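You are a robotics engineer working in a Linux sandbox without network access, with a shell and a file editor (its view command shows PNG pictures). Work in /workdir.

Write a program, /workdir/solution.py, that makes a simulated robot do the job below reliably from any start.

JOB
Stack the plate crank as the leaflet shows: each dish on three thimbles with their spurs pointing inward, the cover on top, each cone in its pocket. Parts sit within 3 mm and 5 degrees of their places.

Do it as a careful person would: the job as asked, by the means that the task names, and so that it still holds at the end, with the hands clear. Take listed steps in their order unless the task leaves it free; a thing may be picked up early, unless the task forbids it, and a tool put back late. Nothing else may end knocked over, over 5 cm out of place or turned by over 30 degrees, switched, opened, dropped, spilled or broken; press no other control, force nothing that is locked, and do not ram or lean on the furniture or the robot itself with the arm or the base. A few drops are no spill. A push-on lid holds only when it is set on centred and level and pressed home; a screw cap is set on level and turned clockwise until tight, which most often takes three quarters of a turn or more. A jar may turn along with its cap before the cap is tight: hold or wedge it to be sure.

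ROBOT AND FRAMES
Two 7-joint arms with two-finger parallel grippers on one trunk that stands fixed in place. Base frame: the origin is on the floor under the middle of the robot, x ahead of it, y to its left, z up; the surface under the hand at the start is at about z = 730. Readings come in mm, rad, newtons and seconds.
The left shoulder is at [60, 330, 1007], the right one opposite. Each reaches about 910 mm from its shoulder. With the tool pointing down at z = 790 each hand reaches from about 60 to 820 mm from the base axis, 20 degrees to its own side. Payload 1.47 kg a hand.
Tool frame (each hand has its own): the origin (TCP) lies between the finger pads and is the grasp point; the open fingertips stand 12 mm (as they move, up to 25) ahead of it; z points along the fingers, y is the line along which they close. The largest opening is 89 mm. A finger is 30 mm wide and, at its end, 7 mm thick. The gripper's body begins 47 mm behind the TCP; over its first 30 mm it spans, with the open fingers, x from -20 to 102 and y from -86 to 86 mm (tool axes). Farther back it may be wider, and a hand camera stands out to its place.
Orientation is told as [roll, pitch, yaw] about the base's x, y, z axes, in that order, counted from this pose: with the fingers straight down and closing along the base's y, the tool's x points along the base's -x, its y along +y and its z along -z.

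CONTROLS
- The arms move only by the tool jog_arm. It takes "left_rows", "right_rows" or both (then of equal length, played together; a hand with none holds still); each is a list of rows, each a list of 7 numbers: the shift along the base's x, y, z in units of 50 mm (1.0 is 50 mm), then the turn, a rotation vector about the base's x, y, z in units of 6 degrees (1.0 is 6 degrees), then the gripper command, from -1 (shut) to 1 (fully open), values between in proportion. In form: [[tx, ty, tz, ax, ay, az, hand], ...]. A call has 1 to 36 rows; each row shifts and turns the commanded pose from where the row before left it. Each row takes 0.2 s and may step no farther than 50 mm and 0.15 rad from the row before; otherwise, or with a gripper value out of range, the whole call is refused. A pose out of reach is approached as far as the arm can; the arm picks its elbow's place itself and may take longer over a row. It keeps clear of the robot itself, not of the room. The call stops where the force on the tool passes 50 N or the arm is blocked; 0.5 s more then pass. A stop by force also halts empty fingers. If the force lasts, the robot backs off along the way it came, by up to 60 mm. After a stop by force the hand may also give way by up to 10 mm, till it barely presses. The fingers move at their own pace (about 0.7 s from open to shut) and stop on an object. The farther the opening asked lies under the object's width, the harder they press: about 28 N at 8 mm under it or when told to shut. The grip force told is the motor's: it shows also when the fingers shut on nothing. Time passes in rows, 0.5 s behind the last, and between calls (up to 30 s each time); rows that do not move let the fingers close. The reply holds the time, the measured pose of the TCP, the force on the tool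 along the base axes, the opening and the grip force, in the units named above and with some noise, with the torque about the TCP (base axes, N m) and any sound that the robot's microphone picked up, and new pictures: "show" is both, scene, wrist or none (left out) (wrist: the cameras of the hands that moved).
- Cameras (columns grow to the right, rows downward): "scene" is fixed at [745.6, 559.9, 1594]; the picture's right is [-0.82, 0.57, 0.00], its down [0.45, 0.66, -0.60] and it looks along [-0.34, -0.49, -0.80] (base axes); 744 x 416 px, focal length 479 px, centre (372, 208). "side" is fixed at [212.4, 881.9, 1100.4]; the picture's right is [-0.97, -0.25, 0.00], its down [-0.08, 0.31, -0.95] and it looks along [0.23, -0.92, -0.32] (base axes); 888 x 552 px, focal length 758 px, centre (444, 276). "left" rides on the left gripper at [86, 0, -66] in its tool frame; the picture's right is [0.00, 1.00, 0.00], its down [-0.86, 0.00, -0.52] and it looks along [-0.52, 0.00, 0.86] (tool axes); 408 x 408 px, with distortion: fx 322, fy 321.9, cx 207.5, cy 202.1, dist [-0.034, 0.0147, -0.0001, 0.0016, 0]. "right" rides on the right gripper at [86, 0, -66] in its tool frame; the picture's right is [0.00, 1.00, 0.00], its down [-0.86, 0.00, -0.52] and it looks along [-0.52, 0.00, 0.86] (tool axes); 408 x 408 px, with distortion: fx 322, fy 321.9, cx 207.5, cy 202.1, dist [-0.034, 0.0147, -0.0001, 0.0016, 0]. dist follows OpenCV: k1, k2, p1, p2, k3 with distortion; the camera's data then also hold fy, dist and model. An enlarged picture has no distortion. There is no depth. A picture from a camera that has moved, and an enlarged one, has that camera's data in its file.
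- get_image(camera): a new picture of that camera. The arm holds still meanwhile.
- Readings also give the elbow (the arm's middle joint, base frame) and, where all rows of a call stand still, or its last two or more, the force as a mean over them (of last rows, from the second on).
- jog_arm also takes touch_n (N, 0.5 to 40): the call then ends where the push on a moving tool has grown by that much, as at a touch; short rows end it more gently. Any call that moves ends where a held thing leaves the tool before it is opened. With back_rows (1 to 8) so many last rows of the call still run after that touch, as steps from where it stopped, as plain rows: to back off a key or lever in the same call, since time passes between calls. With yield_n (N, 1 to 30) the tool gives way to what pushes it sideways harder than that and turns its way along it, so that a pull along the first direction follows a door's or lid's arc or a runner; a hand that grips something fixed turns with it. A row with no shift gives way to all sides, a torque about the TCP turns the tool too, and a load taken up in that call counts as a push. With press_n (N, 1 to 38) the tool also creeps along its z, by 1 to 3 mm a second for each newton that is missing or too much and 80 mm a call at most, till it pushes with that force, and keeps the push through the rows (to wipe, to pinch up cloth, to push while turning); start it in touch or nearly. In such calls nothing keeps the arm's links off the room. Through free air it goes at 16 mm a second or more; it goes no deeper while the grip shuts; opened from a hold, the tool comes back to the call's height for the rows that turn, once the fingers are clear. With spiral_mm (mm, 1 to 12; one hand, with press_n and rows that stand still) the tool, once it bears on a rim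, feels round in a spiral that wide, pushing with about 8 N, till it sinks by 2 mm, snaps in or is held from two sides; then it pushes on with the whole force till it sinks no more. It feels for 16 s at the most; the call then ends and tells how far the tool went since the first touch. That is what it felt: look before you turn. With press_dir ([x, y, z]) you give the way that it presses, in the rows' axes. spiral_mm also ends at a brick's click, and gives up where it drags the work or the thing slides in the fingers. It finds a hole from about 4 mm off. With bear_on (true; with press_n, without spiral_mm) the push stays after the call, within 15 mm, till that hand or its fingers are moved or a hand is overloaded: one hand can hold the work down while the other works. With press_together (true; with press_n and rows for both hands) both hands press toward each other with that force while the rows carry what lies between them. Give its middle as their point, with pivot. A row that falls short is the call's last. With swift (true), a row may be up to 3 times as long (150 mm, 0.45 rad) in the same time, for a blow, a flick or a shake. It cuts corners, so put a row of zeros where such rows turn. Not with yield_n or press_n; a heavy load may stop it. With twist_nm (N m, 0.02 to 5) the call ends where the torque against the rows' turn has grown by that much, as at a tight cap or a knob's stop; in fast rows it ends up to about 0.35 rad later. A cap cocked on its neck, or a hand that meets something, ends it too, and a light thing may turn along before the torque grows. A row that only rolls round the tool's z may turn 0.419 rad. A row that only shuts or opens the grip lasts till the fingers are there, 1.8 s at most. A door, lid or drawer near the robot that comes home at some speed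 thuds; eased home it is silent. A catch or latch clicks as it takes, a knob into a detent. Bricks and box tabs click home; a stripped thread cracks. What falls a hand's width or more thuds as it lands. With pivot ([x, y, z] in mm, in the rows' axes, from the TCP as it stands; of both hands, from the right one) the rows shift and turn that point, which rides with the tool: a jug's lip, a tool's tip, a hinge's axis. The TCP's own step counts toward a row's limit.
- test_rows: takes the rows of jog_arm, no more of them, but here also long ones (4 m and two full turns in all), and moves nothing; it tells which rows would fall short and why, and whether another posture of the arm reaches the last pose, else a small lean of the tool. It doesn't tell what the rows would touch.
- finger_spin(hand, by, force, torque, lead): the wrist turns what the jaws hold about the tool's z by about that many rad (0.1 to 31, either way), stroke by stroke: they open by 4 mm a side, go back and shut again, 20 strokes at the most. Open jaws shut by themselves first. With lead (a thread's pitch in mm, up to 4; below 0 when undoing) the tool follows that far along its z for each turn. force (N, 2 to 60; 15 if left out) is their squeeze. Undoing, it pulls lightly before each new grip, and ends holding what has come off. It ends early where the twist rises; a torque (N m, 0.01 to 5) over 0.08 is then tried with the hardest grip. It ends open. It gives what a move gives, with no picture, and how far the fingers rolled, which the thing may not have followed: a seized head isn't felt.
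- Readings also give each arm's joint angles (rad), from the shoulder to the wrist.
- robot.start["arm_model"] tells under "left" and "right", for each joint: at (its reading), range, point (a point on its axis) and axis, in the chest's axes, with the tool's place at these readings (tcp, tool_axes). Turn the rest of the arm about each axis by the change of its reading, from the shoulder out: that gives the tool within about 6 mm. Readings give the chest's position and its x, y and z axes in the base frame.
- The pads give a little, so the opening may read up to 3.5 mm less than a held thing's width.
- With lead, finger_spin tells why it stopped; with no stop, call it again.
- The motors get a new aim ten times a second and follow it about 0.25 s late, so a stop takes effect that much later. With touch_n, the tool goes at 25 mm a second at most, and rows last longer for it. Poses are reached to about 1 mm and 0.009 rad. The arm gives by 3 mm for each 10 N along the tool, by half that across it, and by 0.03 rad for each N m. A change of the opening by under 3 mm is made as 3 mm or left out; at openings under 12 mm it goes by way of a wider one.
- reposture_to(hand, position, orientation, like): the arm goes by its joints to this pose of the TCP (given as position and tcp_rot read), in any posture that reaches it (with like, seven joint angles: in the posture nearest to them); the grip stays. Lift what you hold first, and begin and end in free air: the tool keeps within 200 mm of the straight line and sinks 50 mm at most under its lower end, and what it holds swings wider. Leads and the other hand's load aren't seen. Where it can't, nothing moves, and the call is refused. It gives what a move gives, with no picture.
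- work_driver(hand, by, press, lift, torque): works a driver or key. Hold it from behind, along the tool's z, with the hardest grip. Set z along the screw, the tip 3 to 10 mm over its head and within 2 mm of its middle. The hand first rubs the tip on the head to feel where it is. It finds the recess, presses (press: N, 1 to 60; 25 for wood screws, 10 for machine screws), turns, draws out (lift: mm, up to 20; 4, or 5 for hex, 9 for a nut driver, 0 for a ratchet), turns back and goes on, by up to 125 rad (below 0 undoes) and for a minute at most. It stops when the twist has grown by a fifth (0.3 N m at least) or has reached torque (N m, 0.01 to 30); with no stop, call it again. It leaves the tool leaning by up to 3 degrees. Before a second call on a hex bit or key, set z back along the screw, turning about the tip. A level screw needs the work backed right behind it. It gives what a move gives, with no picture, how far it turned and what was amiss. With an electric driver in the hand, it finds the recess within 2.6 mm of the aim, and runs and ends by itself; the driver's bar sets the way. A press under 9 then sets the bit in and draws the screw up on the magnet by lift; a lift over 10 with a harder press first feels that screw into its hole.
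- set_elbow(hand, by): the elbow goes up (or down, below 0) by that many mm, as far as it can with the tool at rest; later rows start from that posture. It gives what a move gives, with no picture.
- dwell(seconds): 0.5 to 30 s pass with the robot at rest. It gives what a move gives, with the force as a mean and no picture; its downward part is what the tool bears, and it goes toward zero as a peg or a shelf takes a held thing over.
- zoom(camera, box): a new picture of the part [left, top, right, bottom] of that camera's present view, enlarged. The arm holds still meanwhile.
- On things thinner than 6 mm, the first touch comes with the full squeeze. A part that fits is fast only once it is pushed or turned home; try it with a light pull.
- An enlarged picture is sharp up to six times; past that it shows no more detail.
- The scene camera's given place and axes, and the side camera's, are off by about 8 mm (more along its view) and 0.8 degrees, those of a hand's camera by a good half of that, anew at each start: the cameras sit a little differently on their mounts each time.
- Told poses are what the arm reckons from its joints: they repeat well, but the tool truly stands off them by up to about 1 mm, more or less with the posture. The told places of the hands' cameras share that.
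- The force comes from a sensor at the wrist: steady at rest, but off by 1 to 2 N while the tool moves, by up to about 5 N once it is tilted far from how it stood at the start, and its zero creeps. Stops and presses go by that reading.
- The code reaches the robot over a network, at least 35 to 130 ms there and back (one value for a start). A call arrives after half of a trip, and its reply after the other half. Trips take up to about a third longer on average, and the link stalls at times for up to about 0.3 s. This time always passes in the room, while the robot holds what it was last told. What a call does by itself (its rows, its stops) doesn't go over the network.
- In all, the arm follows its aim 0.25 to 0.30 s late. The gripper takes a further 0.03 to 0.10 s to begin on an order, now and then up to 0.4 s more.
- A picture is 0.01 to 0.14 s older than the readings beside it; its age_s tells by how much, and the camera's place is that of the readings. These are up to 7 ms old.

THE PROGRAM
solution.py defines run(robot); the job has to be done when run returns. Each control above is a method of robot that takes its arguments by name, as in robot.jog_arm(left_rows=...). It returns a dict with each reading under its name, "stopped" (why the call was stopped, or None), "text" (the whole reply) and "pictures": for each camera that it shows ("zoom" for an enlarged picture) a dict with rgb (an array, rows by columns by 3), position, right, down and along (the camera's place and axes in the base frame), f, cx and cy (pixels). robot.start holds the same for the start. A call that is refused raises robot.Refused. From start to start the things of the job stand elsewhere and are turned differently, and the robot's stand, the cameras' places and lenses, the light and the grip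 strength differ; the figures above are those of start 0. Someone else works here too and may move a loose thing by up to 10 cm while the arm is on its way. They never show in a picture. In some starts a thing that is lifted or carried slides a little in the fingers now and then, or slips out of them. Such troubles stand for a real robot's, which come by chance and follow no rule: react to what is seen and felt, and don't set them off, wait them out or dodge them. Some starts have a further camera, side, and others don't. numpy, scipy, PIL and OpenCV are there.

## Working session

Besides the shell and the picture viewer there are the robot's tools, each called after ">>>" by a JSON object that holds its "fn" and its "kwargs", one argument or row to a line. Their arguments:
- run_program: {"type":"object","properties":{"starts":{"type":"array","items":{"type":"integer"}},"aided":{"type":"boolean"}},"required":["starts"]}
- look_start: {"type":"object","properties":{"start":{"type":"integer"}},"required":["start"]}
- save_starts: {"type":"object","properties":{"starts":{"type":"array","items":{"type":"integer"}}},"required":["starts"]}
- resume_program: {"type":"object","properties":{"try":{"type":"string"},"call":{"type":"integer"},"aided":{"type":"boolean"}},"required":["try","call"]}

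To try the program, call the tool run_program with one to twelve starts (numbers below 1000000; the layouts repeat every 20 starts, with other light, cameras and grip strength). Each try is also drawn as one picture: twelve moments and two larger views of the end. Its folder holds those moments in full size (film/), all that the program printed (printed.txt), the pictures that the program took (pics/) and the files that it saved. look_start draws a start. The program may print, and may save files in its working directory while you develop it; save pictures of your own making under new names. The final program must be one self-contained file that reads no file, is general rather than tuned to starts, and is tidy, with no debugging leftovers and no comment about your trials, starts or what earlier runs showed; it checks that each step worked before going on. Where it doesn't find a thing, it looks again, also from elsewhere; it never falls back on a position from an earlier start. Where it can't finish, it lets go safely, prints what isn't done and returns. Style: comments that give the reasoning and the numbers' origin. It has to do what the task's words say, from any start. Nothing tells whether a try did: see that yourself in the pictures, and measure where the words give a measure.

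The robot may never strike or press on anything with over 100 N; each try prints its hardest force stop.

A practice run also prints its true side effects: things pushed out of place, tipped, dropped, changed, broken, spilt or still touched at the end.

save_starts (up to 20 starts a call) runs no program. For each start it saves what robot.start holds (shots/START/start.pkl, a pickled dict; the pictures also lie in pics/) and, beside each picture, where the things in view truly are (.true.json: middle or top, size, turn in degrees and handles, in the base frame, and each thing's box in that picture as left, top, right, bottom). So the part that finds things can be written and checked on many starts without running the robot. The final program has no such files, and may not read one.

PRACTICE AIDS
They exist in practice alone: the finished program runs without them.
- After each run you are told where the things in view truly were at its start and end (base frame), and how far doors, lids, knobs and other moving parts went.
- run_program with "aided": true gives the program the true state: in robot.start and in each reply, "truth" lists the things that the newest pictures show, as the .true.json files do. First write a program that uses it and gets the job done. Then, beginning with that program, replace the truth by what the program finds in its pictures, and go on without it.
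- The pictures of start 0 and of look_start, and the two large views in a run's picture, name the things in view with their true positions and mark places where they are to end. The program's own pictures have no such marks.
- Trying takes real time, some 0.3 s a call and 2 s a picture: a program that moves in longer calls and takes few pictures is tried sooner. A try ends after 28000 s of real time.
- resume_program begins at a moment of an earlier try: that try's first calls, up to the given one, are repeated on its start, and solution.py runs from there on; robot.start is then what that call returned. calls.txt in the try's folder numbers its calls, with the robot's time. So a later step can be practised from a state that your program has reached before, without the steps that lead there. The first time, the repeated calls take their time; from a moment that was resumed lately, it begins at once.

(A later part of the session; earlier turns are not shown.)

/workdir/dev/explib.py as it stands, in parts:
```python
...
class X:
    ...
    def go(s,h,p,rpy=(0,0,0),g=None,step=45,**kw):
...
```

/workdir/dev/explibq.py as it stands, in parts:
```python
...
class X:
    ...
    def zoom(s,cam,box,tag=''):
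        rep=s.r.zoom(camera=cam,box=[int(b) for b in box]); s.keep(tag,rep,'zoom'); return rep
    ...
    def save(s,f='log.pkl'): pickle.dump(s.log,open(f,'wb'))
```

View /workdir/pics/c.png

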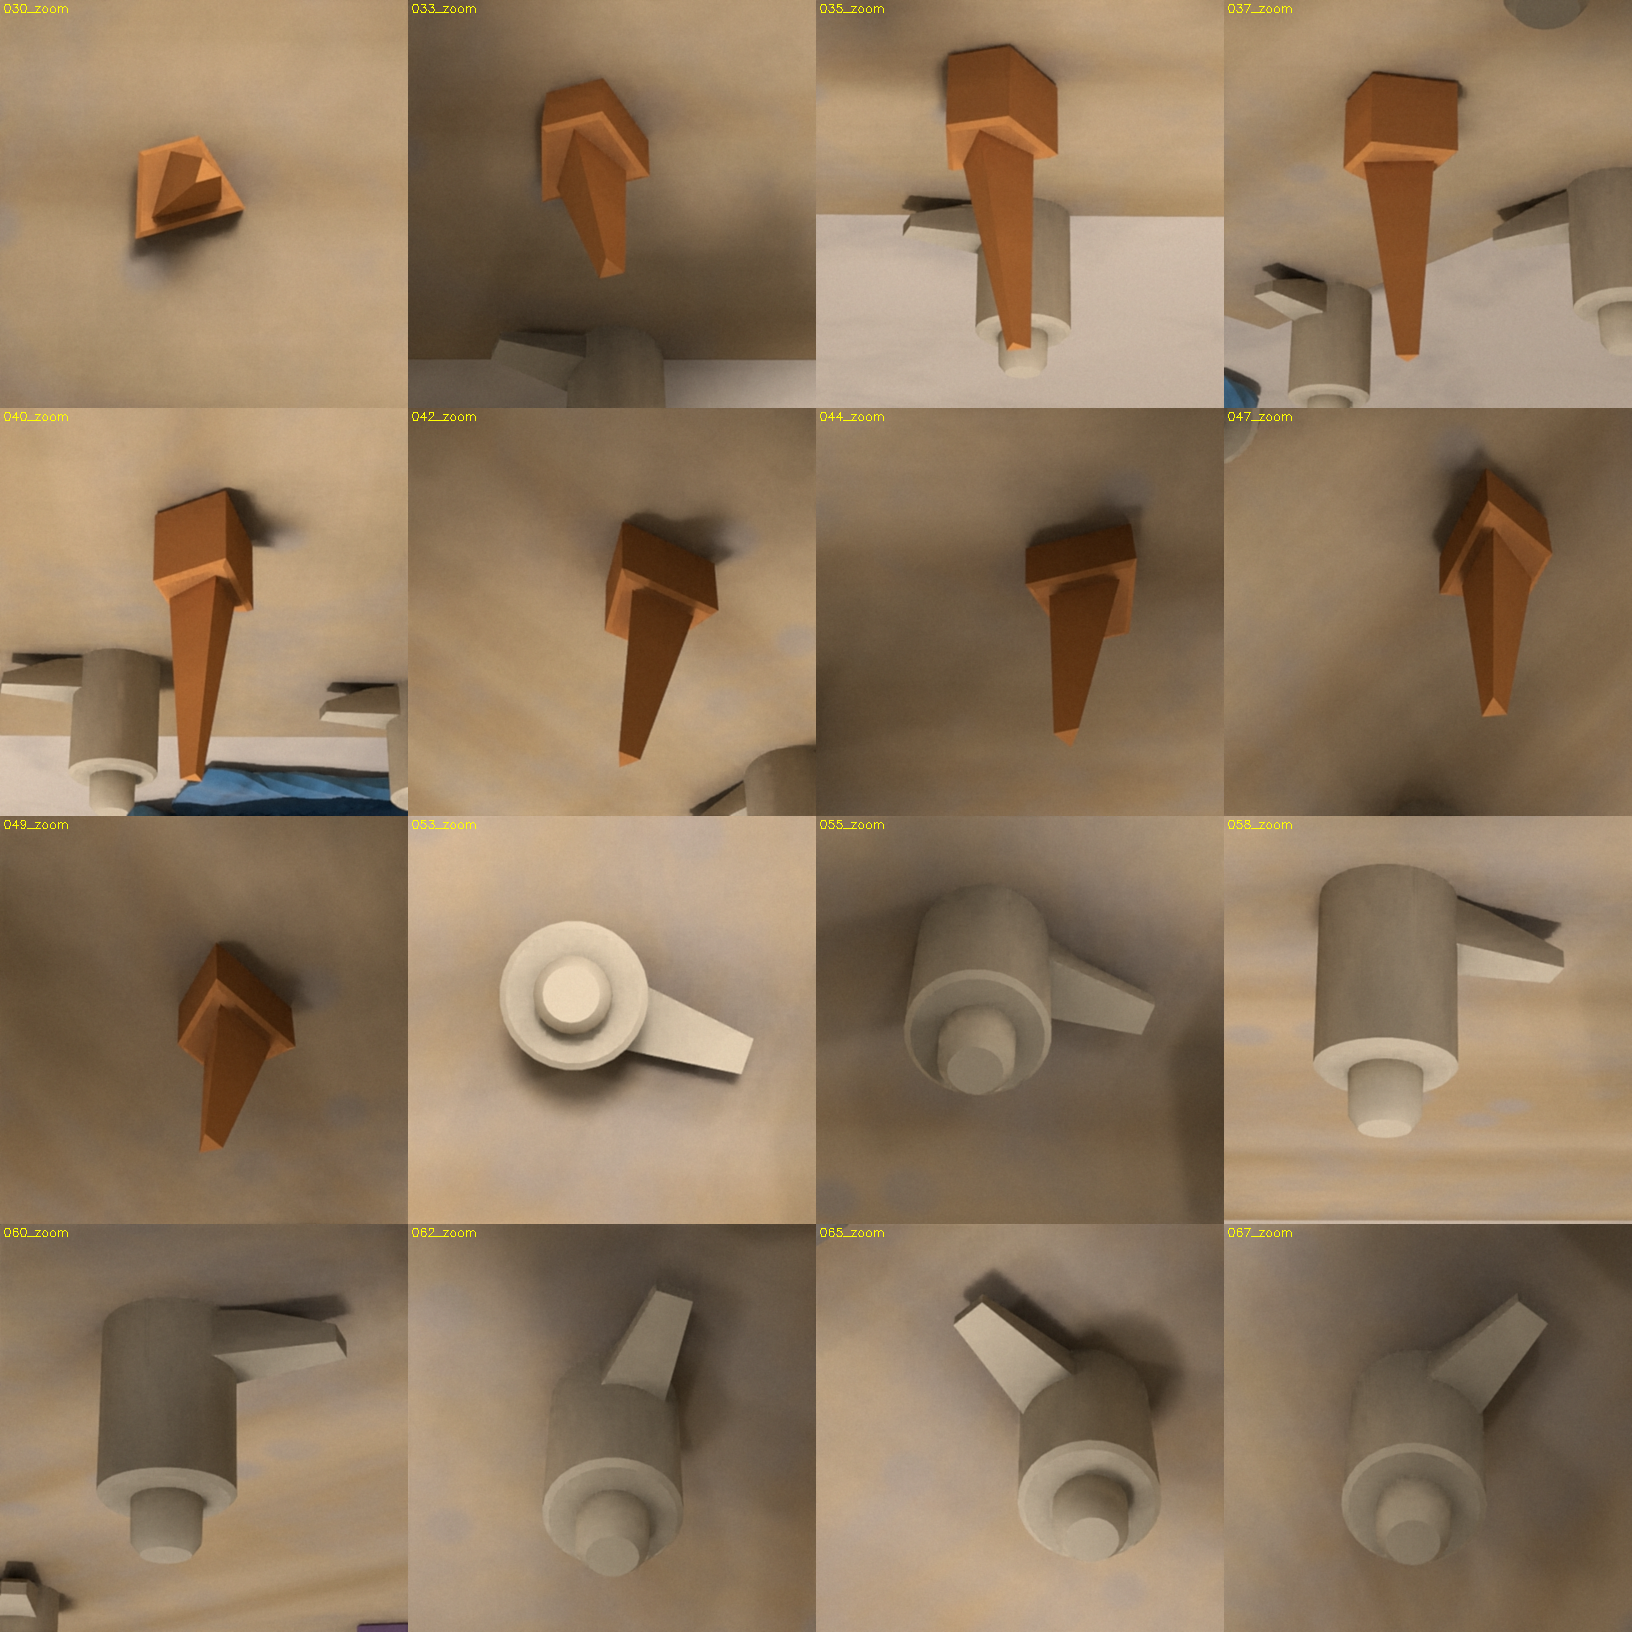

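View /workdir/pics/d.png

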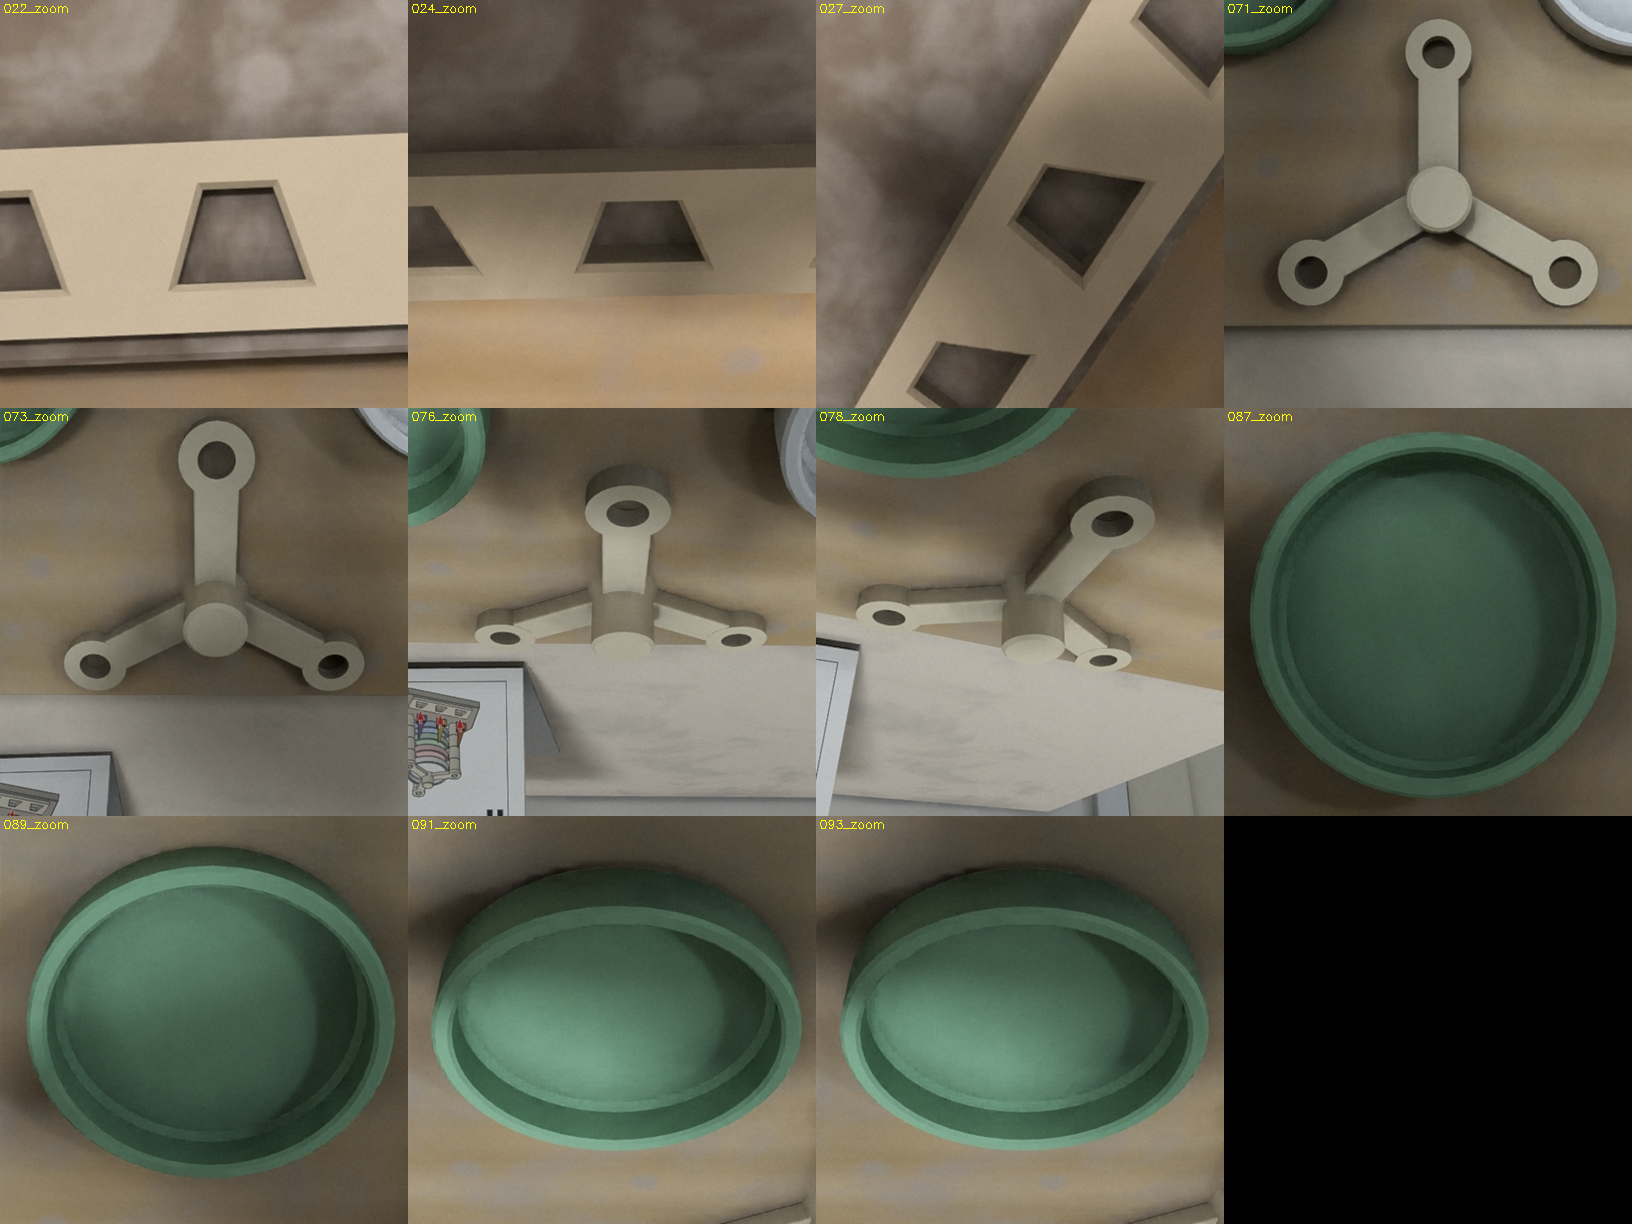

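```bash
cd /workdir; cat dev/explib.py > solution.py; cat >> solution.py <<'E'
def short(t,h): return ' | '.join(l for l in t.split('\n') if not l.startswith(('chest','time','left_' if h=='right' else 'right_')) and not any(k in l for k in('torque','elbow:','wrist_force','finger_force')))
def run(robot):
    x=X(robot)
    x.go('right',[380,-400,1000])
    x.go('left',[450,250,900])
    for i in range(3):
        x.last=robot.jog_arm(left_rows=[[0,0,0,0,0,1,1]]*10); print(short(x.last['text'],'left'))
    r=robot.test_rows(left_rows=[[0,0,0,0,0,30,1]]); print(r.keys(),r['text'])
    r=robot.test_rows(left_rows=[[0,0,0,0,0,-1,1]]*36); print(r['text'])
    for i in range(4):
        x.last=robot.jog_arm(left_rows=[[0,0,0,0,0,-1,1]]*10); print(short(x.last['text'],'left'))
    x.go('left',[380,450,1000])
    x.go('right',[450,-150,900])
    for i in range(2):
        x.last=robot.jog_arm(right_rows=[[0,0,0,0,0,1,1]]*8); print(short(x.last['text'],'right'))
    # repeatability of small steps
    x.go('right',[450,-150,900])
    for i in range(3): x.go('right',[450,-150,900])
    for i in range(3):
        x.last=robot.jog_arm(right_rows=[[0,0,0,0,0,0,1]]*2); print(x.last['right_position'],x.last['right_tcp_rot'])
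    for i in range(6):
        x.last=robot.jog_arm(right_rows=[[0.3/50,0,0,0,0,0,1]]); print(x.last['right_position'],x.last['right_tcp_rot'])
    # fingertip height against the board
    for g in (-1,-.7,-.45,-.1):
        x.go('right',[440,-150,800],g=g); x.go('right',[440,-150,775],g=g)
        x.last=robot.jog_arm(right_rows=[[0,0,-.6/50,0,0,0,g]]*36,touch_n=3); print(g,short(x.last['text'],'right'),x.last['right_wrist_force'])
    x.go('right',[440,-150,900])
E
```

```text
(no output)
```

>>> {"fn": "run_program", "kwargs": {
  "starts": [1],
  "aided": true
}}

```text
start 1: the program ran to its end; ended at 67 s after 41 calls; force stops 0; side effects: none; picture: runs/007_start1/film.png
truly, at the start (base frame, mm): crank base middle [375.0, 40.0, 754.0], turned 93.0 degrees; kiln thimble middle [245.0, -158.0, 761.0], turned 16.0 degrees; kiln thimble middle [383.0, -91.0, 761.0], turned -19.0 degrees; kiln thimble middle [266.0, -88.0, 761.0], turned 95.0 degrees; glazed dish middle [267.0, 408.0, 750.0], turned 108.0 degrees; kiln thimble middle [297.0, -219.0, 761.0], turned 39.0 degrees; kiln thimble middle [355.0, -224.0, 761.0], turned 143.0 degrees; kiln thimble middle [458.0, -222.0, 761.0], turned 43.0 degrees; glazed dish middle [415.0, 205.0, 750.0], turned -90.0 degrees; kiln thimble middle [277.0, -293.0, 761.0], turned 117.0 degrees; kiln thimble middle [366.0, -317.0, 761.0], turned 118.0 degrees; kiln thimble middle [475.0, -372.0, 761.0], turned 77.0 degrees; glazed dish middle [290.0, 205.0, 750.0], turned -90.0 degrees; kiln thimble middle [567.0, -304.0, 761.0], turned 158.0 degrees; kiln thimble middle [280.0, -383.0, 761.0], turned 134.0 degrees; kiln thimble middle [557.0, -389.0, 761.0], turned 78.0 degrees
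truly, at the end (base frame, mm): crank base middle [375.0, 40.0, 754.0], turned 93.0 degrees; kiln thimble middle [245.0, -158.0, 761.0], turned 16.0 degrees; kiln thimble middle [383.0, -91.0, 761.0], turned -19.0 degrees; kiln thimble middle [266.0, -88.0, 761.0], turned 95.0 degrees; glazed dish middle [267.0, 408.0, 750.0], turned 108.0 degrees; kiln thimble middle [297.0, -219.0, 761.0], turned 39.0 degrees; kiln thimble middle [355.0, -224.0, 761.0], turned 143.0 degrees; kiln thimble middle [458.0, -222.0, 761.0], turned 43.0 degrees; glazed dish middle [415.0, 205.0, 750.0], turned -90.0 degrees; kiln thimble middle [277.0, -293.0, 761.0], turned 117.0 degrees; kiln thimble middle [366.0, -317.0, 761.0], turned 118.0 degrees; kiln thimble middle [475.0, -372.0, 761.0], turned 77.0 degrees; glazed dish middle [290.0, 205.0, 750.0], turned -90.0 degrees; kiln thimble middle [567.0, -304.0, 761.0], turned 158.0 degrees; kiln thimble middle [280.0, -383.0, 761.0], turned 134.0 degrees; kiln thimble middle [557.0, -389.0, 761.0], turned 78.0 degrees
osition: [439.9, -149.8, 766.5] | right_tcp_rot: [0.003, 0.0, 0.002] | right_opening: 0.0 | right_joint angles: [2.182, -1.674, -1.518, 2.309, -1.613, 1.676, -1.799] | right joints allow a turn about the tool's z of: [4.887, -1.222] | stopped in row 18 (right hand): the force on the tool changed by as much as was asked; the commanded pose now lies on the row's line, as far along as the tool got [-0.3, -0.1, 0.1]
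right go [ 440 -150  800] (0, 0, 0) err [-0.3 -0.2 -0.2] [ 0.17 -0.06  0.  ] None 49.3 F [-0.1, 0.3, -0.3] 12.8 0.0
right go [ 440 -150  775] (0, 0, 0) err [-0.2  0.4  0.1] [0.06 0.11 0.11] None 50.1 F [-0.5, -0.5, 0.3] 12.8 0.1
-0.7 right_position: [440.4, -149.6, 767.4] | right_tcp_rot: [0.001, 0.0, 0.002] | right_opening: 12.8 | right_joint angles: [2.183, -1.667, -1.518, 2.306, -1.607, 1.672, -1.799] | right joints allow a turn about the tool's z of: [4.887, -1.222] | stopped in row 17 (right hand): the force on the tool changed by as much as was asked; the commanded pose now lies on the row's line, as far along as the tool got [-0.5, -0.3, 0.4]
right go [ 440 -150  800] (0, 0, 0) err [-0.9  0.  -0.3] [-0.4  -0.11 -0.52] None 54.8 F [0.0, 0.3, -0.1] 24.0 0.1
right go [ 440 -150  775] (0, 0, 0) err [ 0.5 -0.3 -0.2] [0.11 0.   0.11] None 55.7 F [0.0, -0.6, -0.1] 24.0 0.0
-0.45 right_position: [440.8, -149.7, 767.3] | right_tcp_rot: [0.002, 0.0, 0.002] | right_opening: 24.0 | right_joint angles: [2.183, -1.658, -1.522, 2.304, -1.602, 1.665, -1.799] | right joints allow a turn about the tool's z of: [4.887, -1.222] | stopped in row 17 (right hand): the force on the tool changed by as much as was asked; the commanded pose now lies on the row's line, as far along as the tool got [-0.6, 0.3, 0.4]
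right go [ 440 -150  800] (0, 0, 0) err [ 0.1 -0.7  0.3] [0.11 0.   0.11] None 61.1 F [-0.2, 0.1, -0.2] 40.0 0.1
right go [ 440 -150  775] (0, 0, 0) err [-0.7  0.5 -0.6] [-0.    0.17  0.11] None 61.8 F [-0.1, 0.0, -0.3] 40.0 0.1
-0.1 right_position: [439.9, -149.7, 766.3] | right_tcp_rot: [0.0, 0.003, 0.0] | right_opening: 40.0 | right_joint angles: [2.183, -1.651, -1.527, 2.304, -1.599, 1.658, -1.799] | right joints allow a turn about the tool's z of: [4.887, -1.222] | stopped in row 16 (right hand): the force on the tool changed by as much as was asked; the commanded pose now lies on the row's line, as far along as the tool got [-0.4, 0.2, 0.7]
right go [ 440 -150  900] (0, 0, 0) err [-0.4 -0.3 -0.2] [0.   0.11 0.  ] None 66.8 F [-0.3, -0.2, -0.1] 40.0 0.1
```

```bash
cd /workdir; head -40 runs/007_start1/printed.txt | cut -c1-700 | sed 's/left_//g; s/right_//g; s/opening: 88.8 | //'
```

```text
right go [ 380 -400 1000] (0, 0, 0) err [ 0.  -0.3  0.4] [0.06 0.11 0.11] None 2.7 F [0.1, 0.2, -0.5] 88.8 0.1
left go [450 250 900] (0, 0, 0) err [-0.7 -0.2  0.4] [0.11 0.11 0.11] None 4.5 F [-0.1, 0.4, -0.3] 88.8 0.2
position: [449.1, 251.1, 900.4] | tcp_rot: [0.004, 0.002, 0.728] | joint angles: [-1.833, -2.021, 0.923, 2.262, 1.55, 2.342, 3.061] | left hand out of reach, approached as far as the arm can: row 8 (row 8: joint 2, 7 at its end (1 is at the shoulder); short by 1.0 mm and 0.105 rad) | left joints allow a turn about the tool's z of: [6.109, 0.0]
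position: [449.3, 252.3, 900.5] | tcp_rot: [0.002, 0.003, 0.728] | joint angles: [-1.833, -2.018, 0.925, 2.264, 1.548, 2.34, 3.056] | left hand out of reach, approached as far as the arm can: row 1 (row 1: joint 2, 7 at its end (1 is at the shoulder); short by 1.0 mm and 0.105 rad) | left joints allow a turn about the tool's z of: [6.109, 0.0]
position: [449.1, 252.1, 901.5] | tcp_rot: [0.002, 0.004, 0.736] | joint angles: [-1.834, -2.014, 0.923, 2.262, 1.545, 2.34, 3.065] | left hand out of reach, approached as far as the arm can: row 1 (row 1: joint 2, 7 at its end (1 is at the shoulder); short by 1.0 mm and 0.105 rad) | left joints allow a turn about the tool's z of: [6.109, 0.0]
dict_keys(['stopped', 'text', 'left hand would fall short', 'truth', 'pictures']) left hand would fall short: row 1 (row 1: joint 2, 7 at its end (1 is at the shoulder); short by 1.0 mm and 3.124 rad; another posture of the arm reaches the last pose)
every row is in reach
position: [448.1, 252.7, 900.8] | tcp_rot: [-0.004, 0.007, -0.314] | joint angles: [-1.621, -1.679, 1.127, 2.274, 1.354, 1.984, 2.053] | left joints allow a turn about the tool's z of: [5.934, -1.047]
position: [448.8, 252.5, 901.4] | tcp_rot: [0.0, 0.002, -1.361] | joint angles: [-1.585, -1.614, 1.154, 2.281, 1.323, 1.913, 1.023] | left joints allow a turn about the tool's z of: [4.887, -2.094]
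position: [448.9, 252.9, 901.4] | tcp_rot: [0.0, 0.005, -2.412] | joint angles: [-1.543, -1.524, 1.187, 2.29, 1.276, 1.819, -0.007] | left joints allow a turn about the tool's z of: [3.84, -3.142]
position: [448.5, 252.4, 901.4] | tcp_rot: [0.005, 0.005, 2.831] | joint angles: [-1.497, -1.405, 1.223, 2.299, 1.22, 1.716, -1.019] | left joints allow a turn about the tool's z of: [2.618, -4.189]
left go [ 380  450 1000] (0, 0, 0) err [-1.1 -0.2 -0.1] [-0.11  0.11  0.  ] None 23.4 F [-0.2, 0.2, -0.2] 88.8 0.0
right go [ 450 -150  900] (0, 0, 0) err [0.5 0.4 0.3] [-0.23  0.17  0.  ] None 25.4 F [0.1, -0.3, -0.1] 88.8 0.1
position: [450.1, -149.4, 900.2] | tcp_rot: [0.004, -0.005, 0.836] | joint angles: [1.983, -0.553, -1.436, 2.264, -0.635, 1.054, -3.061] | right joints allow a turn about the tool's z of: [6.283, -0.175]
position: [449.5, -150.9, 898.3] | tcp_rot: [0.009, 0.0, 1.302] | joint angles: [2.436, -1.887, -1.018, 2.162, -1.534, 2.197, -3.061] | right hand out of reach, approached as far as the arm can: row 5 (row 5: joint 7 at its end (1 is at the shoulder); short by 2.0 mm and 0.052 rad) | right joints allow a turn about the tool's z of: [6.109, 0.0]
right go [ 450 -150  900] (0, 0, 0) err [0.2 0.2 0. ] [-0.11  0.11 -0.11] None 32.0 F [-0.2, 0.0, 0.1] 88.8 0.1
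right go [ 450 -150  900] (0, 0, 0) err [0.3 0.3 0.1] [-0.11  0.    0.  ] None 32.8 F [-0.1, 0.0, 0.1] 88.8 0.1
right go [ 450 -150  900] (0, 0, 0) err [0.3 0.3 0.1] [-0.11  0.    0.  ] None 33.5 F [-0.1, 0.0, 0.1] 88.8 0.0
right go [ 450 -150  900] (0, 0, 0) err [-0.4 -1.1  0.2] [-0.11  0.    0.  ] None 34.3 F [0.0, 0.1, 0.0] 88.8 0.0
[449.6, -151.0, 900.1] [-0.002, 0.0, 0.0]
[449.6, -151.0, 900.1] [-0.002, 0.0, 0.0]
[449.6, -151.0, 900.1] [-0.002, 0.0, 0.0]
[449.6, -151.0, 900.1] [-0.002, 0.0, 0.0]
[450.6, -150.9, 900.2] [-0.002, 0.002, 0.0]
[450.7, -151.0, 900.3] [-0.002, 0.0, 0.0]
[450.7, -151.0, 900.3] [-0.002, 0.0, 0.0]
[451.6, -150.7, 900.0] [-0.002, 0.002, 0.002]
[451.6, -150.8, 900.1] [-0.002, 0.0, 0.0]
right go [ 440 -150  800] (0, 0, 0) err [0.1 0.1 0.2] [ 0.17 -0.06  0.11] None 43.6 F [0.3, 0.1, -0.1] 0.0 18.6
right go [ 440 -150  775] (0, 0, 0) err [-0.5  0.1 -0.4] [0.11 0.   0.11] None 44.4 F [0.2, 0.0, 0.2] 0.0 19.3
-1 position: [439.9, -149.8, 766.5] | tcp_rot: [0.003, 0.0, 0.002] | opening: 0.0 | joint angles: [2.182, -1.674, -1.518, 2.309, -1.613, 1.676, -1.799] | right joints allow a turn about the tool's z of: [4.887, -1.222] | stopped in row 18 (right hand): the force on the tool changed by as much as was asked; the commanded pose now lies on the row's line, as far along as the tool got [-0.3, -0.1, 0.1]
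right go [ 440 -150  800] (0, 0, 0) err [-0.3 -0.2 -0.2] [ 0.17 -0.06  0.  ] None 49.3 F [-0.1, 0.3, -0.3] 12.8 0.0
right go [ 440 -150  775] (0, 0, 0) err [-0.2  0.4  0.1] [0.06 0.11 0.11] None 50.1 F [-0.5, -0.5, 0.3] 12.8 0.1
-0.7 position: [440.4, -149.6, 767.4] | tcp_rot: [0.001, 0.0, 0.002] | opening: 12.8 | joint angles: [2.183, -1.667, -1.518, 2.306, -1.607, 1.672, -1.799] | right joints allow a turn about the tool's z of: [4.887, -1.222] | stopped in row 17 (right hand): the force on the tool changed by as much as was asked; the commanded pose now lies on the row's line, as far along as the tool got [-0.5, -0.3, 0.4]
right go [ 440 -150  800] (0, 0, 0) err [-0.9  0.  -0.3] [-0.4  -0.11 -0.52] None 54.8 F [0.0, 0.3, -0.1] 24.0 0.1
right go [ 440 -150  775] (0, 0, 0) err [ 0.5 -0.3 -0.2] [0.11 0.   0.11] None 55.7 F [0.0, -0.6, -0.1] 24.0 0.0
-0.45 position: [440.8, -149.7, 767.3] | tcp_rot: [0.002, 0.0, 0.002] | opening: 24.0 | joint angles: [2.183, -1.658, -1.522, 2.304, -1.602, 1.665, -1.799] | right joints allow a turn about the tool's z of: [4.887, -1.222] | stopped in row 17 (right hand): the force on the tool changed by as much as was asked; the commanded pose now lies on the row's line, as far along as the tool got [-0.6, 0.3, 0.4]
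right go [ 440 -150  800] (0, 0, 0) err [ 0.1 -0.7  0.3] [0.11 0.   0.11] None 61.1 F [-0.2, 0.1, -0.2] 40.0 0.1
right go [ 440 -150  775] (0, 0, 0) err [-0.7  0.5 -0.6] [-0.    0.17  0.11] None 61.8 F [-0.1, 0.0, -0.3] 40.0 0.1
-0.1 position: [439.9, -149.7, 766.3] | tcp_rot: [0.0, 0.003, 0.0] | opening: 40.0 | joint angles: [2.183, -1.651, -1.527, 2.304, -1.599, 1.658, -1.799] | right joints allow a turn about the tool's z of: [4.887, -1.222] | stopped in row 16 (right hand): the force on the tool changed by as much as was asked; the commanded pose now lies on the row's line, as far along as the tool got [-0.4, 0.2, 0.7]
```

```bash
cd /workdir; mkdir -p src; cat > src/10_geometry.py <<'E'
# ----------------------------------------------------------------------------------------------
# Poses (4 x 4 matrices, mm) and solid shapes
# ----------------------------------------------------------------------------------------------

def pose(at=(0, 0, 0), turn=np.eye(3)):
    T = np.eye(4)
    T[:3, :3], T[:3, 3] = turn, at
    return T


def turn_by(vector):
    return cv2.Rodrigues(np.asarray(vector, float))[0]


def turn_of(matrix):
    return Rotation.from_matrix(matrix[:3, :3]).as_rotvec()


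def about(axis, degrees):
    return turn_by(np.eye(3)['xyz'.index(axis)] * np.radians(degrees))


def flat(x=0.0, y=0.0, z=0.0, yaw=0.0):
    return pose((x, y, z), about('z', yaw))


def moved(T, points):
    return np.asarray(points, float) @ T[:3, :3].T + T[:3, 3]


def heading(vector):
    return np.degrees(np.arctan2(vector[1], vector[0]))


def yaw_of(T):
    return heading(T[:2, 0])


def tilt_of(T):
    return np.degrees(np.arccos(np.clip(T[2, 2], -1, 1)))


def wrap(degrees, period=360):
    return (degrees + period / 2) % period - period / 2


def apart(a, b):
    """Distance between two poses as seen from above."""
    return norm(a[:2, 3] - b[:2, 3])


def ring(radius, z, x=0.0, y=0.0):
    """Corners of a circle, enough of them to keep the chords within 0.05 mm of it."""
    angle = np.linspace(0, 2 * np.pi, 72 if radius > 20 else 36 if radius > 6 else 24, endpoint=False)
    return np.c_[x + radius * np.cos(angle), y + radius * np.sin(angle), np.full(len(angle), z)]


def lathe(profile, x=0.0, y=0.0):
    """A convex solid of revolution from (radius, z) pairs."""
    unit = ring(profile[0][0], 0) / profile[0][0]
    return np.vstack([unit * r + (x, y, z) for r, z in profile])


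def mirrored(half, z):
    """A polygon at height z from its (x, y) corners on one side of the x axis."""
    return np.array([(x, y, z) for x, y in half] + [(x, -y, z) for x, y in half[::-1]], float)


def block(xs, ys, zs):
    return np.array(list(itertools.product(xs, ys, zs)), float)


class Shape:
    """A rigid body: convex solids, plus rims (polygons drawn on a face, such as a hole's mouth).

    It keeps sample points along all edges, to be matched with pictures, and the solids' planes,
    to tell what it hides and how near things come to it.
    """

    def __init__(self, solids, rims=(), step=2.0):
        edges, planes = [], []
        for corners in solids:
            hull = ConvexHull(corners)
            planes.append(np.unique(hull.equations.round(4), axis=0))
            for face, others in enumerate(hull.neighbors):
                for k, other in enumerate(others):
                    n1, n2 = hull.equations[[face, other], :3]
                    if other > face and n1 @ n2 < 0.9998:
                        # Facets that meet at under 20 degrees stand for a round surface.
                        edges.append((*corners[np.delete(hull.simplices[face], k)], n1, n2, n1 @ n2 > 0.94))
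        for corners, normal in rims:
            edges += [(a, b, normal, normal, False) for a, b in zip(corners, np.roll(corners, 1, axis=0))]
        rows = []
        for a, b, n1, n2, smooth in edges:
            length = norm(b - a)
            count = max(1, round(length / step))
            rows += [(*(a + (b - a) * (i + 0.5) / count), *((b - a) / length), *n1, *n2, smooth, length / count)
                     for i in range(count)]
        rows = np.array(rows)
        self.points, self.tangents, self.n1, self.n2 = np.split(rows[:, :12], 4, axis=1)
        self.smooth, self.lengths = rows[:, 12] > 0, rows[:, 13]
        self.planes = np.vstack(planes)
        self.first = np.cumsum([0] + [len(p) for p in planes[:-1]])
        self.corners = np.vstack(solids)
        self.middle = (self.corners.min(0) + self.corners.max(0)) / 2
        self.radius = norm(self.corners - self.middle, axis=1).max()

    def hides(self, points, eye):
        """Which of the points the body hides from the eye (all in the body's frame)."""
        hidden = np.zeros(len(points), bool)
        rays = eye - points
        nearest = np.clip(np.sum((self.middle - points) * rays, 1) / np.sum(rays * rays, 1), 0, 1)
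        near = norm(points + nearest[:, None] * rays - self.middle, axis=1) < self.radius
        if near.any():
            # The solids are shrunk by 0.1 mm so that no edge is hidden by its own faces.
            start = points[near] @ self.planes[:, :3].T + self.planes[:, 3] + 0.1
            end = self.planes[:, :3] @ eye + self.planes[:, 3] + 0.1
            cross = start / (start - end + 1e-9)
            enter = np.where(start > 0, np.where(end > 0, 2.0, cross), 0.0)
            leave = np.where((start <= 0) & (end > 0), cross, 1.0)
            hidden[near] = (np.maximum.reduceat(enter, self.first, 1)
                            < np.minimum.reduceat(leave, self.first, 1)).any(1)
        return hidden

    def seen_from(self, eye):
        """Indices of the edge samples that show from the eye: creases, and round faces' outlines."""
        rays = eye - self.points
        front1, front2 = np.sum(rays * self.n1, 1) > 0, np.sum(rays * self.n2, 1) > 0
        shown = np.flatnonzero(np.where(self.smooth, front1 != front2, front1 | front2))
        return shown[~self.hides(self.points[shown], eye)]

    def gap(self, points):
        """The least distance of the points from the body (a lower bound; below 0 inside it)."""
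        outside = norm(points - self.middle, axis=1) - self.radius
        near = points[outside < 25]
        if not len(near):
            return outside.min()
        return np.maximum.reduceat(near @ self.planes[:, :3].T + self.planes[:, 3], self.first, 1).min()


E
cat > src/00_head.py <<'E'
import itertools

import cv2
import numpy as np
from numpy.linalg import inv, norm
from scipy.spatial import ConvexHull
from scipy.spatial.transform import Rotation

E
cat > dev/fitdims.py <<'E'
import json,glob,sys
from PIL import Image
from scipy.spatial import cKDTree
exec(open('src/00_head.py').read()); exec(open('src/10_geometry.py').read())
UP=np.array([0,0,1.])
def load(f):
    d=json.load(open(f[:-4]+'.json')); d['rgb']=np.array(Image.open(f).convert('RGB')); return d
def feat(rgb,s=1.0):
    im=cv2.GaussianBlur(rgb.astype(np.float32),(0,0),s)+25
    L=np.log(im); return np.dstack([L.mean(2),1.5*(L[...,0]-L[...,2]),1.5*(L[...,1]-.5*L[...,0]-.5*L[...,2])])
PEGS=lambda R:[(R*np.cos(a),R*np.sin(a)) for a in np.radians([60,180,300])]
def base(p):
    h=p['h'];c=p['c']
    out=[(p['xf'],p['yf']),(p['xs'],p['ys']),(p['xb'],p['yb'])]
    top=[(p['xf']-c,p['yf']-c*.9),(p['xs'],p['ys']-c*1.05),(p['xb']+c,p['yb']-c*.58)]
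    S=[np.vstack([mirrored(out,0),mirrored(out,h-c),mirrored(top,h)]),block((p['r0'],p['r1']),(-p['ry'],p['ry']),(h,h+p['rh']))]
    S+=[lathe([(p['pr'],h),(p['pr'],h+p['p1']),(p['pt'],h+p['p2'])],x,y) for x,y in PEGS(p['R'])]
    rims=[(mirrored([(p['k1'],p['w1']),(p['k0'],p['w0'])],h+p['rh'])+(0,k*p['pitch'],0),UP) for k in(-1,0,1)]
    rims+=[(mirrored([(p['j1'],p['v1']),(p['j0'],p['v0'])],h+p['rh']-p['jd'])+(0,k*p['pitch'],0),UP) for k in(-1,0,1)]
    s=Shape(S,rims,3); s.planes[s.first[1]:s.first[2]][s.planes[s.first[1]:s.first[2],2]>.9,3]+=p['jd']; return s
def thimble(p):
    return Shape([lathe([(p['r'],0),(p['r'],p['h']-p['cz']),(p['r']-p['c'],p['h'])]),lathe([(p['pr'],p['h']),(p['pr'],p['p1']),(p['pt'],p['p2'])]),
      np.vstack([block([10],(-p['w0'],p['w0']),(p['z0'],p['zt'])),block([p['L']],(-p['w1'],p['w1']),(p['z1'],p['zt']))])],(),1)
def cone(p):
    c=p['c']; out=[(p['l'],p['w1']),(-p['l'],p['w0'])]; top=[(p['l']-c,p['w1']-c*1.35),(-p['l']+c,p['w0']-c*.75)]
    sp=[(p['a0'],0,p['h']),(p['a1'],p['aw'],p['h']),(p['a1'],-p['aw'],p['h']),(p['b0'],p['by'],p['H']),(p['b1'],p['by']+p['bw'],p['H']),(p['b1'],p['by']-p['bw'],p['H'])]
    return Shape([np.vstack([mirrored(out,0),mirrored(out,p['h']-c),mirrored(top,p['h'])]),np.array(sp)],(),1)
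def cover(p):
    S=[lathe([(p['kr'],p['k0']),(p['kr'],p['kh']-p['kc']),(p['kr']-p['kc'],p['kh'])])]; rims=[]
    for a in (60,180,300):
        T=flat(yaw=a); S+=[moved(T,lathe([(p['er'],0),(p['er'],p['eh'])],p['R'])),moved(T,np.vstack([block((0,p['R']-8),(-p['aw'],p['aw']),(p['a0'],p['ah']-p['ac'])),block((0,p['R']-8),(-p['aw']+p['ac'],p['aw']-p['ac']),[p['ah']])]))]
        rims.append((moved(T,ring(p['hr'],p['eh'],p['R'])),UP))
    return Shape(S,rims,2)
def dish(p):
    s=Shape([lathe([(p['r']-p['b'],0),(p['r'],p['b']),(p['r'],p['h']-p['cz']),(p['r']-p['c'],p['h'])])],[(ring(p['ri'],p['h']),UP)],3); return s
M=dict(base=(base,dict(h=16,c=1.5,xf=108,yf=80,xs=30,ys=90,xb=-79,yb=30,r0=67,r1=103,ry=67,rh=6,pr=5.25,p1=6.5,p2=9,pt=3.8,R=58,k1=95,w1=12.8,k0=76,w0=7.2,pitch=45,j1=93.8,v1=11.2,j0=77.2,v0=6.3,jd=1.2)),
 th=(thimble,dict(r=11,h=30,c=.8,cz=.8,pr=5.25,p1=36.5,p2=39,pt=3.8,w0=5,w1=2.75,z0=2,z1=7,zt=10,L=29)),
 cone=(cone,dict(l=7.5,w1=10,w0=5.5,h=14,c=1,a0=-5.5,a1=4,aw=6,b0=0.5,b1=4,bw=2,by=0,H=54)),
 cover=(cover,dict(kr=11,k0=0,kh=26,kc=1,er=11.5,eh=8,R=58,aw=7,a0=0,ah=8,ac=.8,hr=5.75)),
 dish=(dish,dict(r=45,b=1,h=17,c=1,cz=1,ri=41)))
def cam(d,D): return pose(d['position'],np.array([d['right'],d['down'],d['along']]).T)@D
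def pr(d,q,off): return np.c_[d['f']*q[:,0]/q[:,2]+d['cx']+off,d['f']*q[:,1]/q[:,2]+d['cy']+off]
def match(d,C,T,s,reach,off):
    E=inv(C)@T; i=s.seen_from(inv(E)[:3,3]); q=moved(E,s.points[i]); uv=pr(d,q,off); t=pr(d,q+.1*s.tangents[i]@E[:3,:3].T,off)-uv
    t/=norm(t,axis=1)[:,None]+1e-9; n=np.c_[-t[:,1],t[:,0]]; sc=d['f']/q[:,2].mean(); R=int(max(3,reach*sc))+2
    k=np.arange(-R,R+1); F=d.setdefault('F',feat(d['rgb']))
    prof=sum(cv2.remap(F,(uv[:,None]+k[None,:,None]*n[:,None]+j*t[:,None]).astype(np.float32),None,cv2.INTER_LINEAR,borderMode=cv2.BORDER_REPLICATE) for j in(-2,0,2))/3
    g=norm(prof[:,2:]-prof[:,:-2],axis=2)/2; pk=(g[:,1:-1]>g[:,:-2])&(g[:,1:-1]>=g[:,2:]); kk=k[2:-2]
    st=g[:,1:-1]**2/(g[:,1:-1]**2+.012**2)*pk*np.exp(-.5*(kk/(R*.5))**2); b=st.argmax(1); a=np.arange(len(b))
    y0,y1,y2=g[a,b],g[a,b+1],g[a,b+2]; r=kk[b]+.5*(y0-y2)/(y0-2*y1+y2-1e-9)
    ok=(st[a,b]>.15)&(uv>R+1).all(1)&(uv<406-R).all(1)&(prof[:,:,0].min(1)>np.log(25+30))
    w=y1**2/(y1**2+.012**2)
    return i[ok],uv[ok]+r[ok,None]*n[ok],n[ok],w[ok],sc,uv
def step(v): return pose(v[:3],turn_by(v[3:]))
def solve(objs,D,off,reach,freeD,freeP,perview):
    # unknowns: camera (6), offset (1), per object pose (6) + params, per view (3)
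    cols=7; lay=[]
    for o in objs:
        keys=[k for k in o['p'] if freeP and k not in o.get('fix',())]; lay.append((cols,keys)); cols+=6+len(keys)+3*len(o['pics'])
    J=[];r=[];W=[];tags=[]
    for o,(c0,keys) in zip(objs,lay):
        s=o['f'](o['p']); dP=[]
        for k in keys:
            s2=o['f']({**o['p'],k:o['p'][k]+.01}); A=lambda s:np.c_[s.points,np.abs(s.tangents)*2,(s.n1+s.n2)]
            dd,j=cKDTree(A(s2)).query(A(s)); v=(s2.points[j]-s.points)/.01; v[dd>.2]=0; dP.append(v)
        o.setdefault('e',np.zeros((len(o['pics']),3)))
        for vi,d in enumerate(o['pics']):
            C=pose(o['e'][vi])@cam(d,D); i,m,n,w,sc,_=match(d,C,o['T'],s,reach,off)
            f=lambda C,T,P,off=off:np.sum((pr(d,moved(inv(C)@T,P),off)-m)*n,1)/sc
            P=s.points[i]; r0=f(C,o['T'],P); j=np.zeros((len(i),cols))
            for a in range(6):
                e=np.eye(6)[a]*1e-4; j[:,a]=(f(C@step(e),o['T'],P)-r0)/1e-4; j[:,c0+a]=(f(C,o['T']@step(e),P)-r0)/1e-4
                if a<3: j[:,c0+6+len(keys)+3*vi+a]=(f(step(e)@C,o['T'],P)-r0)/1e-4
            j[:,6]=f(C,o['T'],P,off+1)-r0
            for a,v in enumerate(dP): j[:,c0+6+a]=(f(C,o['T'],P+.01*v[i])-r0)/.01
            J.append(j);r.append(r0);W.append(w*np.minimum(s.lengths[i],2)/2);tags+=[o['name']]*len(i)
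    J=np.vstack(J);r=np.concatenate(r);W=np.concatenate(W); sg=np.zeros(cols); x0=np.zeros(cols)
    sg[:7]=[4,4,4,.01,.01,.01,.5 if freeP else 1e-6] if freeD else 1e-6
    for o,(c0,keys) in zip(objs,lay):
        sg[c0:c0+6]=[20,20,o.get('sz',5),1e-3,1e-3,1]; x0[c0+2]=o['T'][2,3]-742; x0[c0+3:c0+5]=o['T'][2,1],-o['T'][2,0]; sg[c0+6:c0+6+len(keys)]=.3
        k=c0+6+len(keys); sg[k:k+o['e'].size]=perview; x0[k:k+o['e'].size]=o['e'].ravel()
    x=np.zeros(cols)
    for it in range(6):
        e=r+J@x; w=W/(1+(e/(reach*.25))**2)/.4**2
        x=-np.linalg.solve(J.T@(J*w[:,None])+np.diag(sg**-2.),J.T@(w*r)+x0/sg**2)
    e=r+J@x; tags=np.array(tags)
    for o,(c0,keys) in zip(objs,lay):
        o['T']=o['T']@step(x[c0:c0+6]); o['med']=np.median(np.abs(e[tags==o['name']]))
        for a,k in enumerate(keys): o['p'][k]+=x[c0+6+a]
        k=c0+6+len(keys); o['e']+=x[k:k+o['e'].size].reshape(-1,3)
    return D@step(x[:6]),off+x[6]
def draw(objs,D,off,out,sel,n=4):
    ims=[]
    for o in objs:
        s=o['f'](o['p'])
        for vi,d in enumerate(o['pics']):
            if vi not in sel: continue
            uv=match(d,pose(o['e'][vi])@cam(d,D),o['T'],s,1,off)[-1]; im=cv2.resize(d['rgb'],None,fx=1.25,fy=1.25,interpolation=cv2.INTER_CUBIC)
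            for u in (uv+.5)*1.25-.5: cv2.circle(im,tuple(np.round(u*16).astype(int).tolist()),12,(0,255,255),-1,cv2.LINE_AA,4)
            ims.append(im)
    while len(ims)%n: ims.append(0*ims[0])
    Image.fromarray(np.vstack([np.hstack(ims[i:i+n]) for i in range(0,len(ims),n)])).save(out)
def show(objs,D,off):
    print('cam',D[:3,3].round(2),np.degrees(turn_of(D)).round(2),'off',round(off,2))
    for o in objs: print(o['name'],o['T'][:3,3].round(2),round(yaw_of(o['T']),2),'med',round(o['med'],3),'e',np.abs(o['e']).max(0).round(2),' '.join(f'{k}={v:.2f}' for k,v in o['p'].items()))
if __name__=='__main__':
    F=[load(f) for f in sorted(glob.glob('runs/006_start1/pics/*zoom.png'))]
    O=lambda n,T,pics,**k:dict(name=n,f=M[n][0],p=dict(M[n][1]),T=T,pics=pics,**k)
    b=O('base',flat(375-14.5,39.3,742,3),F[:11],sz=.3); D=np.eye(4); off=-.5
    for reach in (8,8,6,4,3,2,1.5): D,off=solve([b],D,off,reach,1,0,.05)
    for reach in (1.5,1.5,1,1,.8,.8): D,off=solve([b],D,off,reach,1,1,.3)
    show([b],D,off)
    t=O('th',flat(383-9*np.cos(np.radians(71)),-91-9*np.sin(np.radians(71)),742,71),F[20:27],sz=.3)
    c=O('cone',flat(506,-295,742,15),F[11:20],sz=.3)
    for reach in (5,5,4,3,2,1.5): solve([t,c],D,off,reach,0,0,.05)
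    for reach in (3,3,2,2,1.5,1.5,1,1,.8,.8,.5,.5): solve([t,c],D,off,reach,0,1,.3)
    for reach in (.7,.6,.5,.5): D,off=solve([b,t,c],D,off,reach,1,1,.3)
    show([b,t,c],D,off); print(b['e'].round(2).T)
    draw([b,t,c],D,off,'pics/a.png',(0,2,4),3)
    v=O('cover',flat(520,282,742,0),F[27:31],sz=1); d=O('dish',flat(415,205,742,0),F[34:37],sz=1); D=np.eye(4)
    for reach in (10,8,8,6,4,3,2,1.5): D,_=solve([v,d],D,off,reach,1,0,.05)
    for reach in (3,3,2,2,1.5,1.5,1,1,.8,.8,.6): D,_=solve([v,d],D,off,reach,1,1,.3)
    show([v,d],D,off); draw([v,d],D,off,'pics/b.png',(0,1,2),3)
E
time python3 dev/fitdims.py
```

```text
cam [ -2.01   1.79 -15.26] [ 0.22 -0.37 -0.17] off -0.11
base [361.07  39.04 742.34] 2.49 med 0.113 e [0.54 0.35 0.35] h=13.51 c=0.00 xf=108.76 yf=80.33 xs=31.27 ys=90.37 xb=-79.16 yb=30.08 r0=68.27 r1=102.86 ry=66.58 rh=7.46 pr=5.28 p1=6.71 p2=10.61 pt=4.34 R=58.22 k1=93.72 w1=11.70 k0=76.60 w0=6.34 pitch=44.16 j1=93.81 v1=11.58 j0=77.06 v0=6.29 jd=0.94
cam [ -2.17   1.76 -15.26] [ 0.22 -0.36 -0.2 ] off -0.19
base [361.07  38.99 742.28] 2.53 med 0.107 e [0.55 0.39 0.32] h=13.52 c=-0.01 xf=108.76 yf=80.37 xs=31.27 ys=90.40 xb=-79.18 yb=30.10 r0=68.24 r1=102.83 ry=66.59 rh=7.57 pr=5.32 p1=6.77 p2=10.63 pt=4.33 R=58.21 k1=93.74 w1=11.74 k0=76.51 w0=6.35 pitch=44.17 j1=93.82 v1=11.58 j0=77.06 v0=6.28 jd=1.06
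th [ 380.14 -100.32  742.01] 70.9 med 0.037 e [0.39 0.29 0.23] r=11.04 h=29.15 c=-0.03 cz=0.29 pr=5.63 p1=35.69 p2=39.25 pt=4.05 w0=5.52 w1=3.07 z0=0.22 z1=6.12 zt=9.05 L=29.19
cone [ 505.23 -298.78  741.94] 14.28 med 0.169 e [0.34 0.36 0.16] l=7.44 w1=7.69 w0=4.45 h=14.90 c=-0.05 a0=-6.16 a1=4.42 aw=3.80 b0=1.13 b1=4.90 bw=2.15 by=1.30 H=55.41
[[-0.04 -0.15  0.09  0.08  0.1  -0.09 -0.18 -0.23  0.55 -0.14  0.01]
 [ 0.05  0.08  0.39 -0.23  0.01 -0.13 -0.07  0.16 -0.18 -0.05 -0.01]
 [-0.09 -0.15 -0.2  -0.22 -0.14  0.32  0.12 -0.24  0.18 -0.08  0.21]]
cam [-1.2  -1.21  0.29] [-0.06  0.42 -0.25] off -0.19
cover [517.26 285.46 742.75] 0.07 med 0.066 e [0.27 0.31 0.17] kr=12.17 k0=-1.65 kh=25.19 kc=0.01 er=13.22 eh=8.03 R=58.58 aw=8.07 a0=-0.35 ah=7.19 ac=-0.01 hr=6.37
dish [414.28 205.48 743.03] -28.83 med 0.028 e [0.14 0.05 0.18] r=45.38 b=3.00 h=16.13 c=-0.12 cz=0.02 ri=40.53
real	0m36.966s
user	0m44.329s
sys	0m0.409s
```

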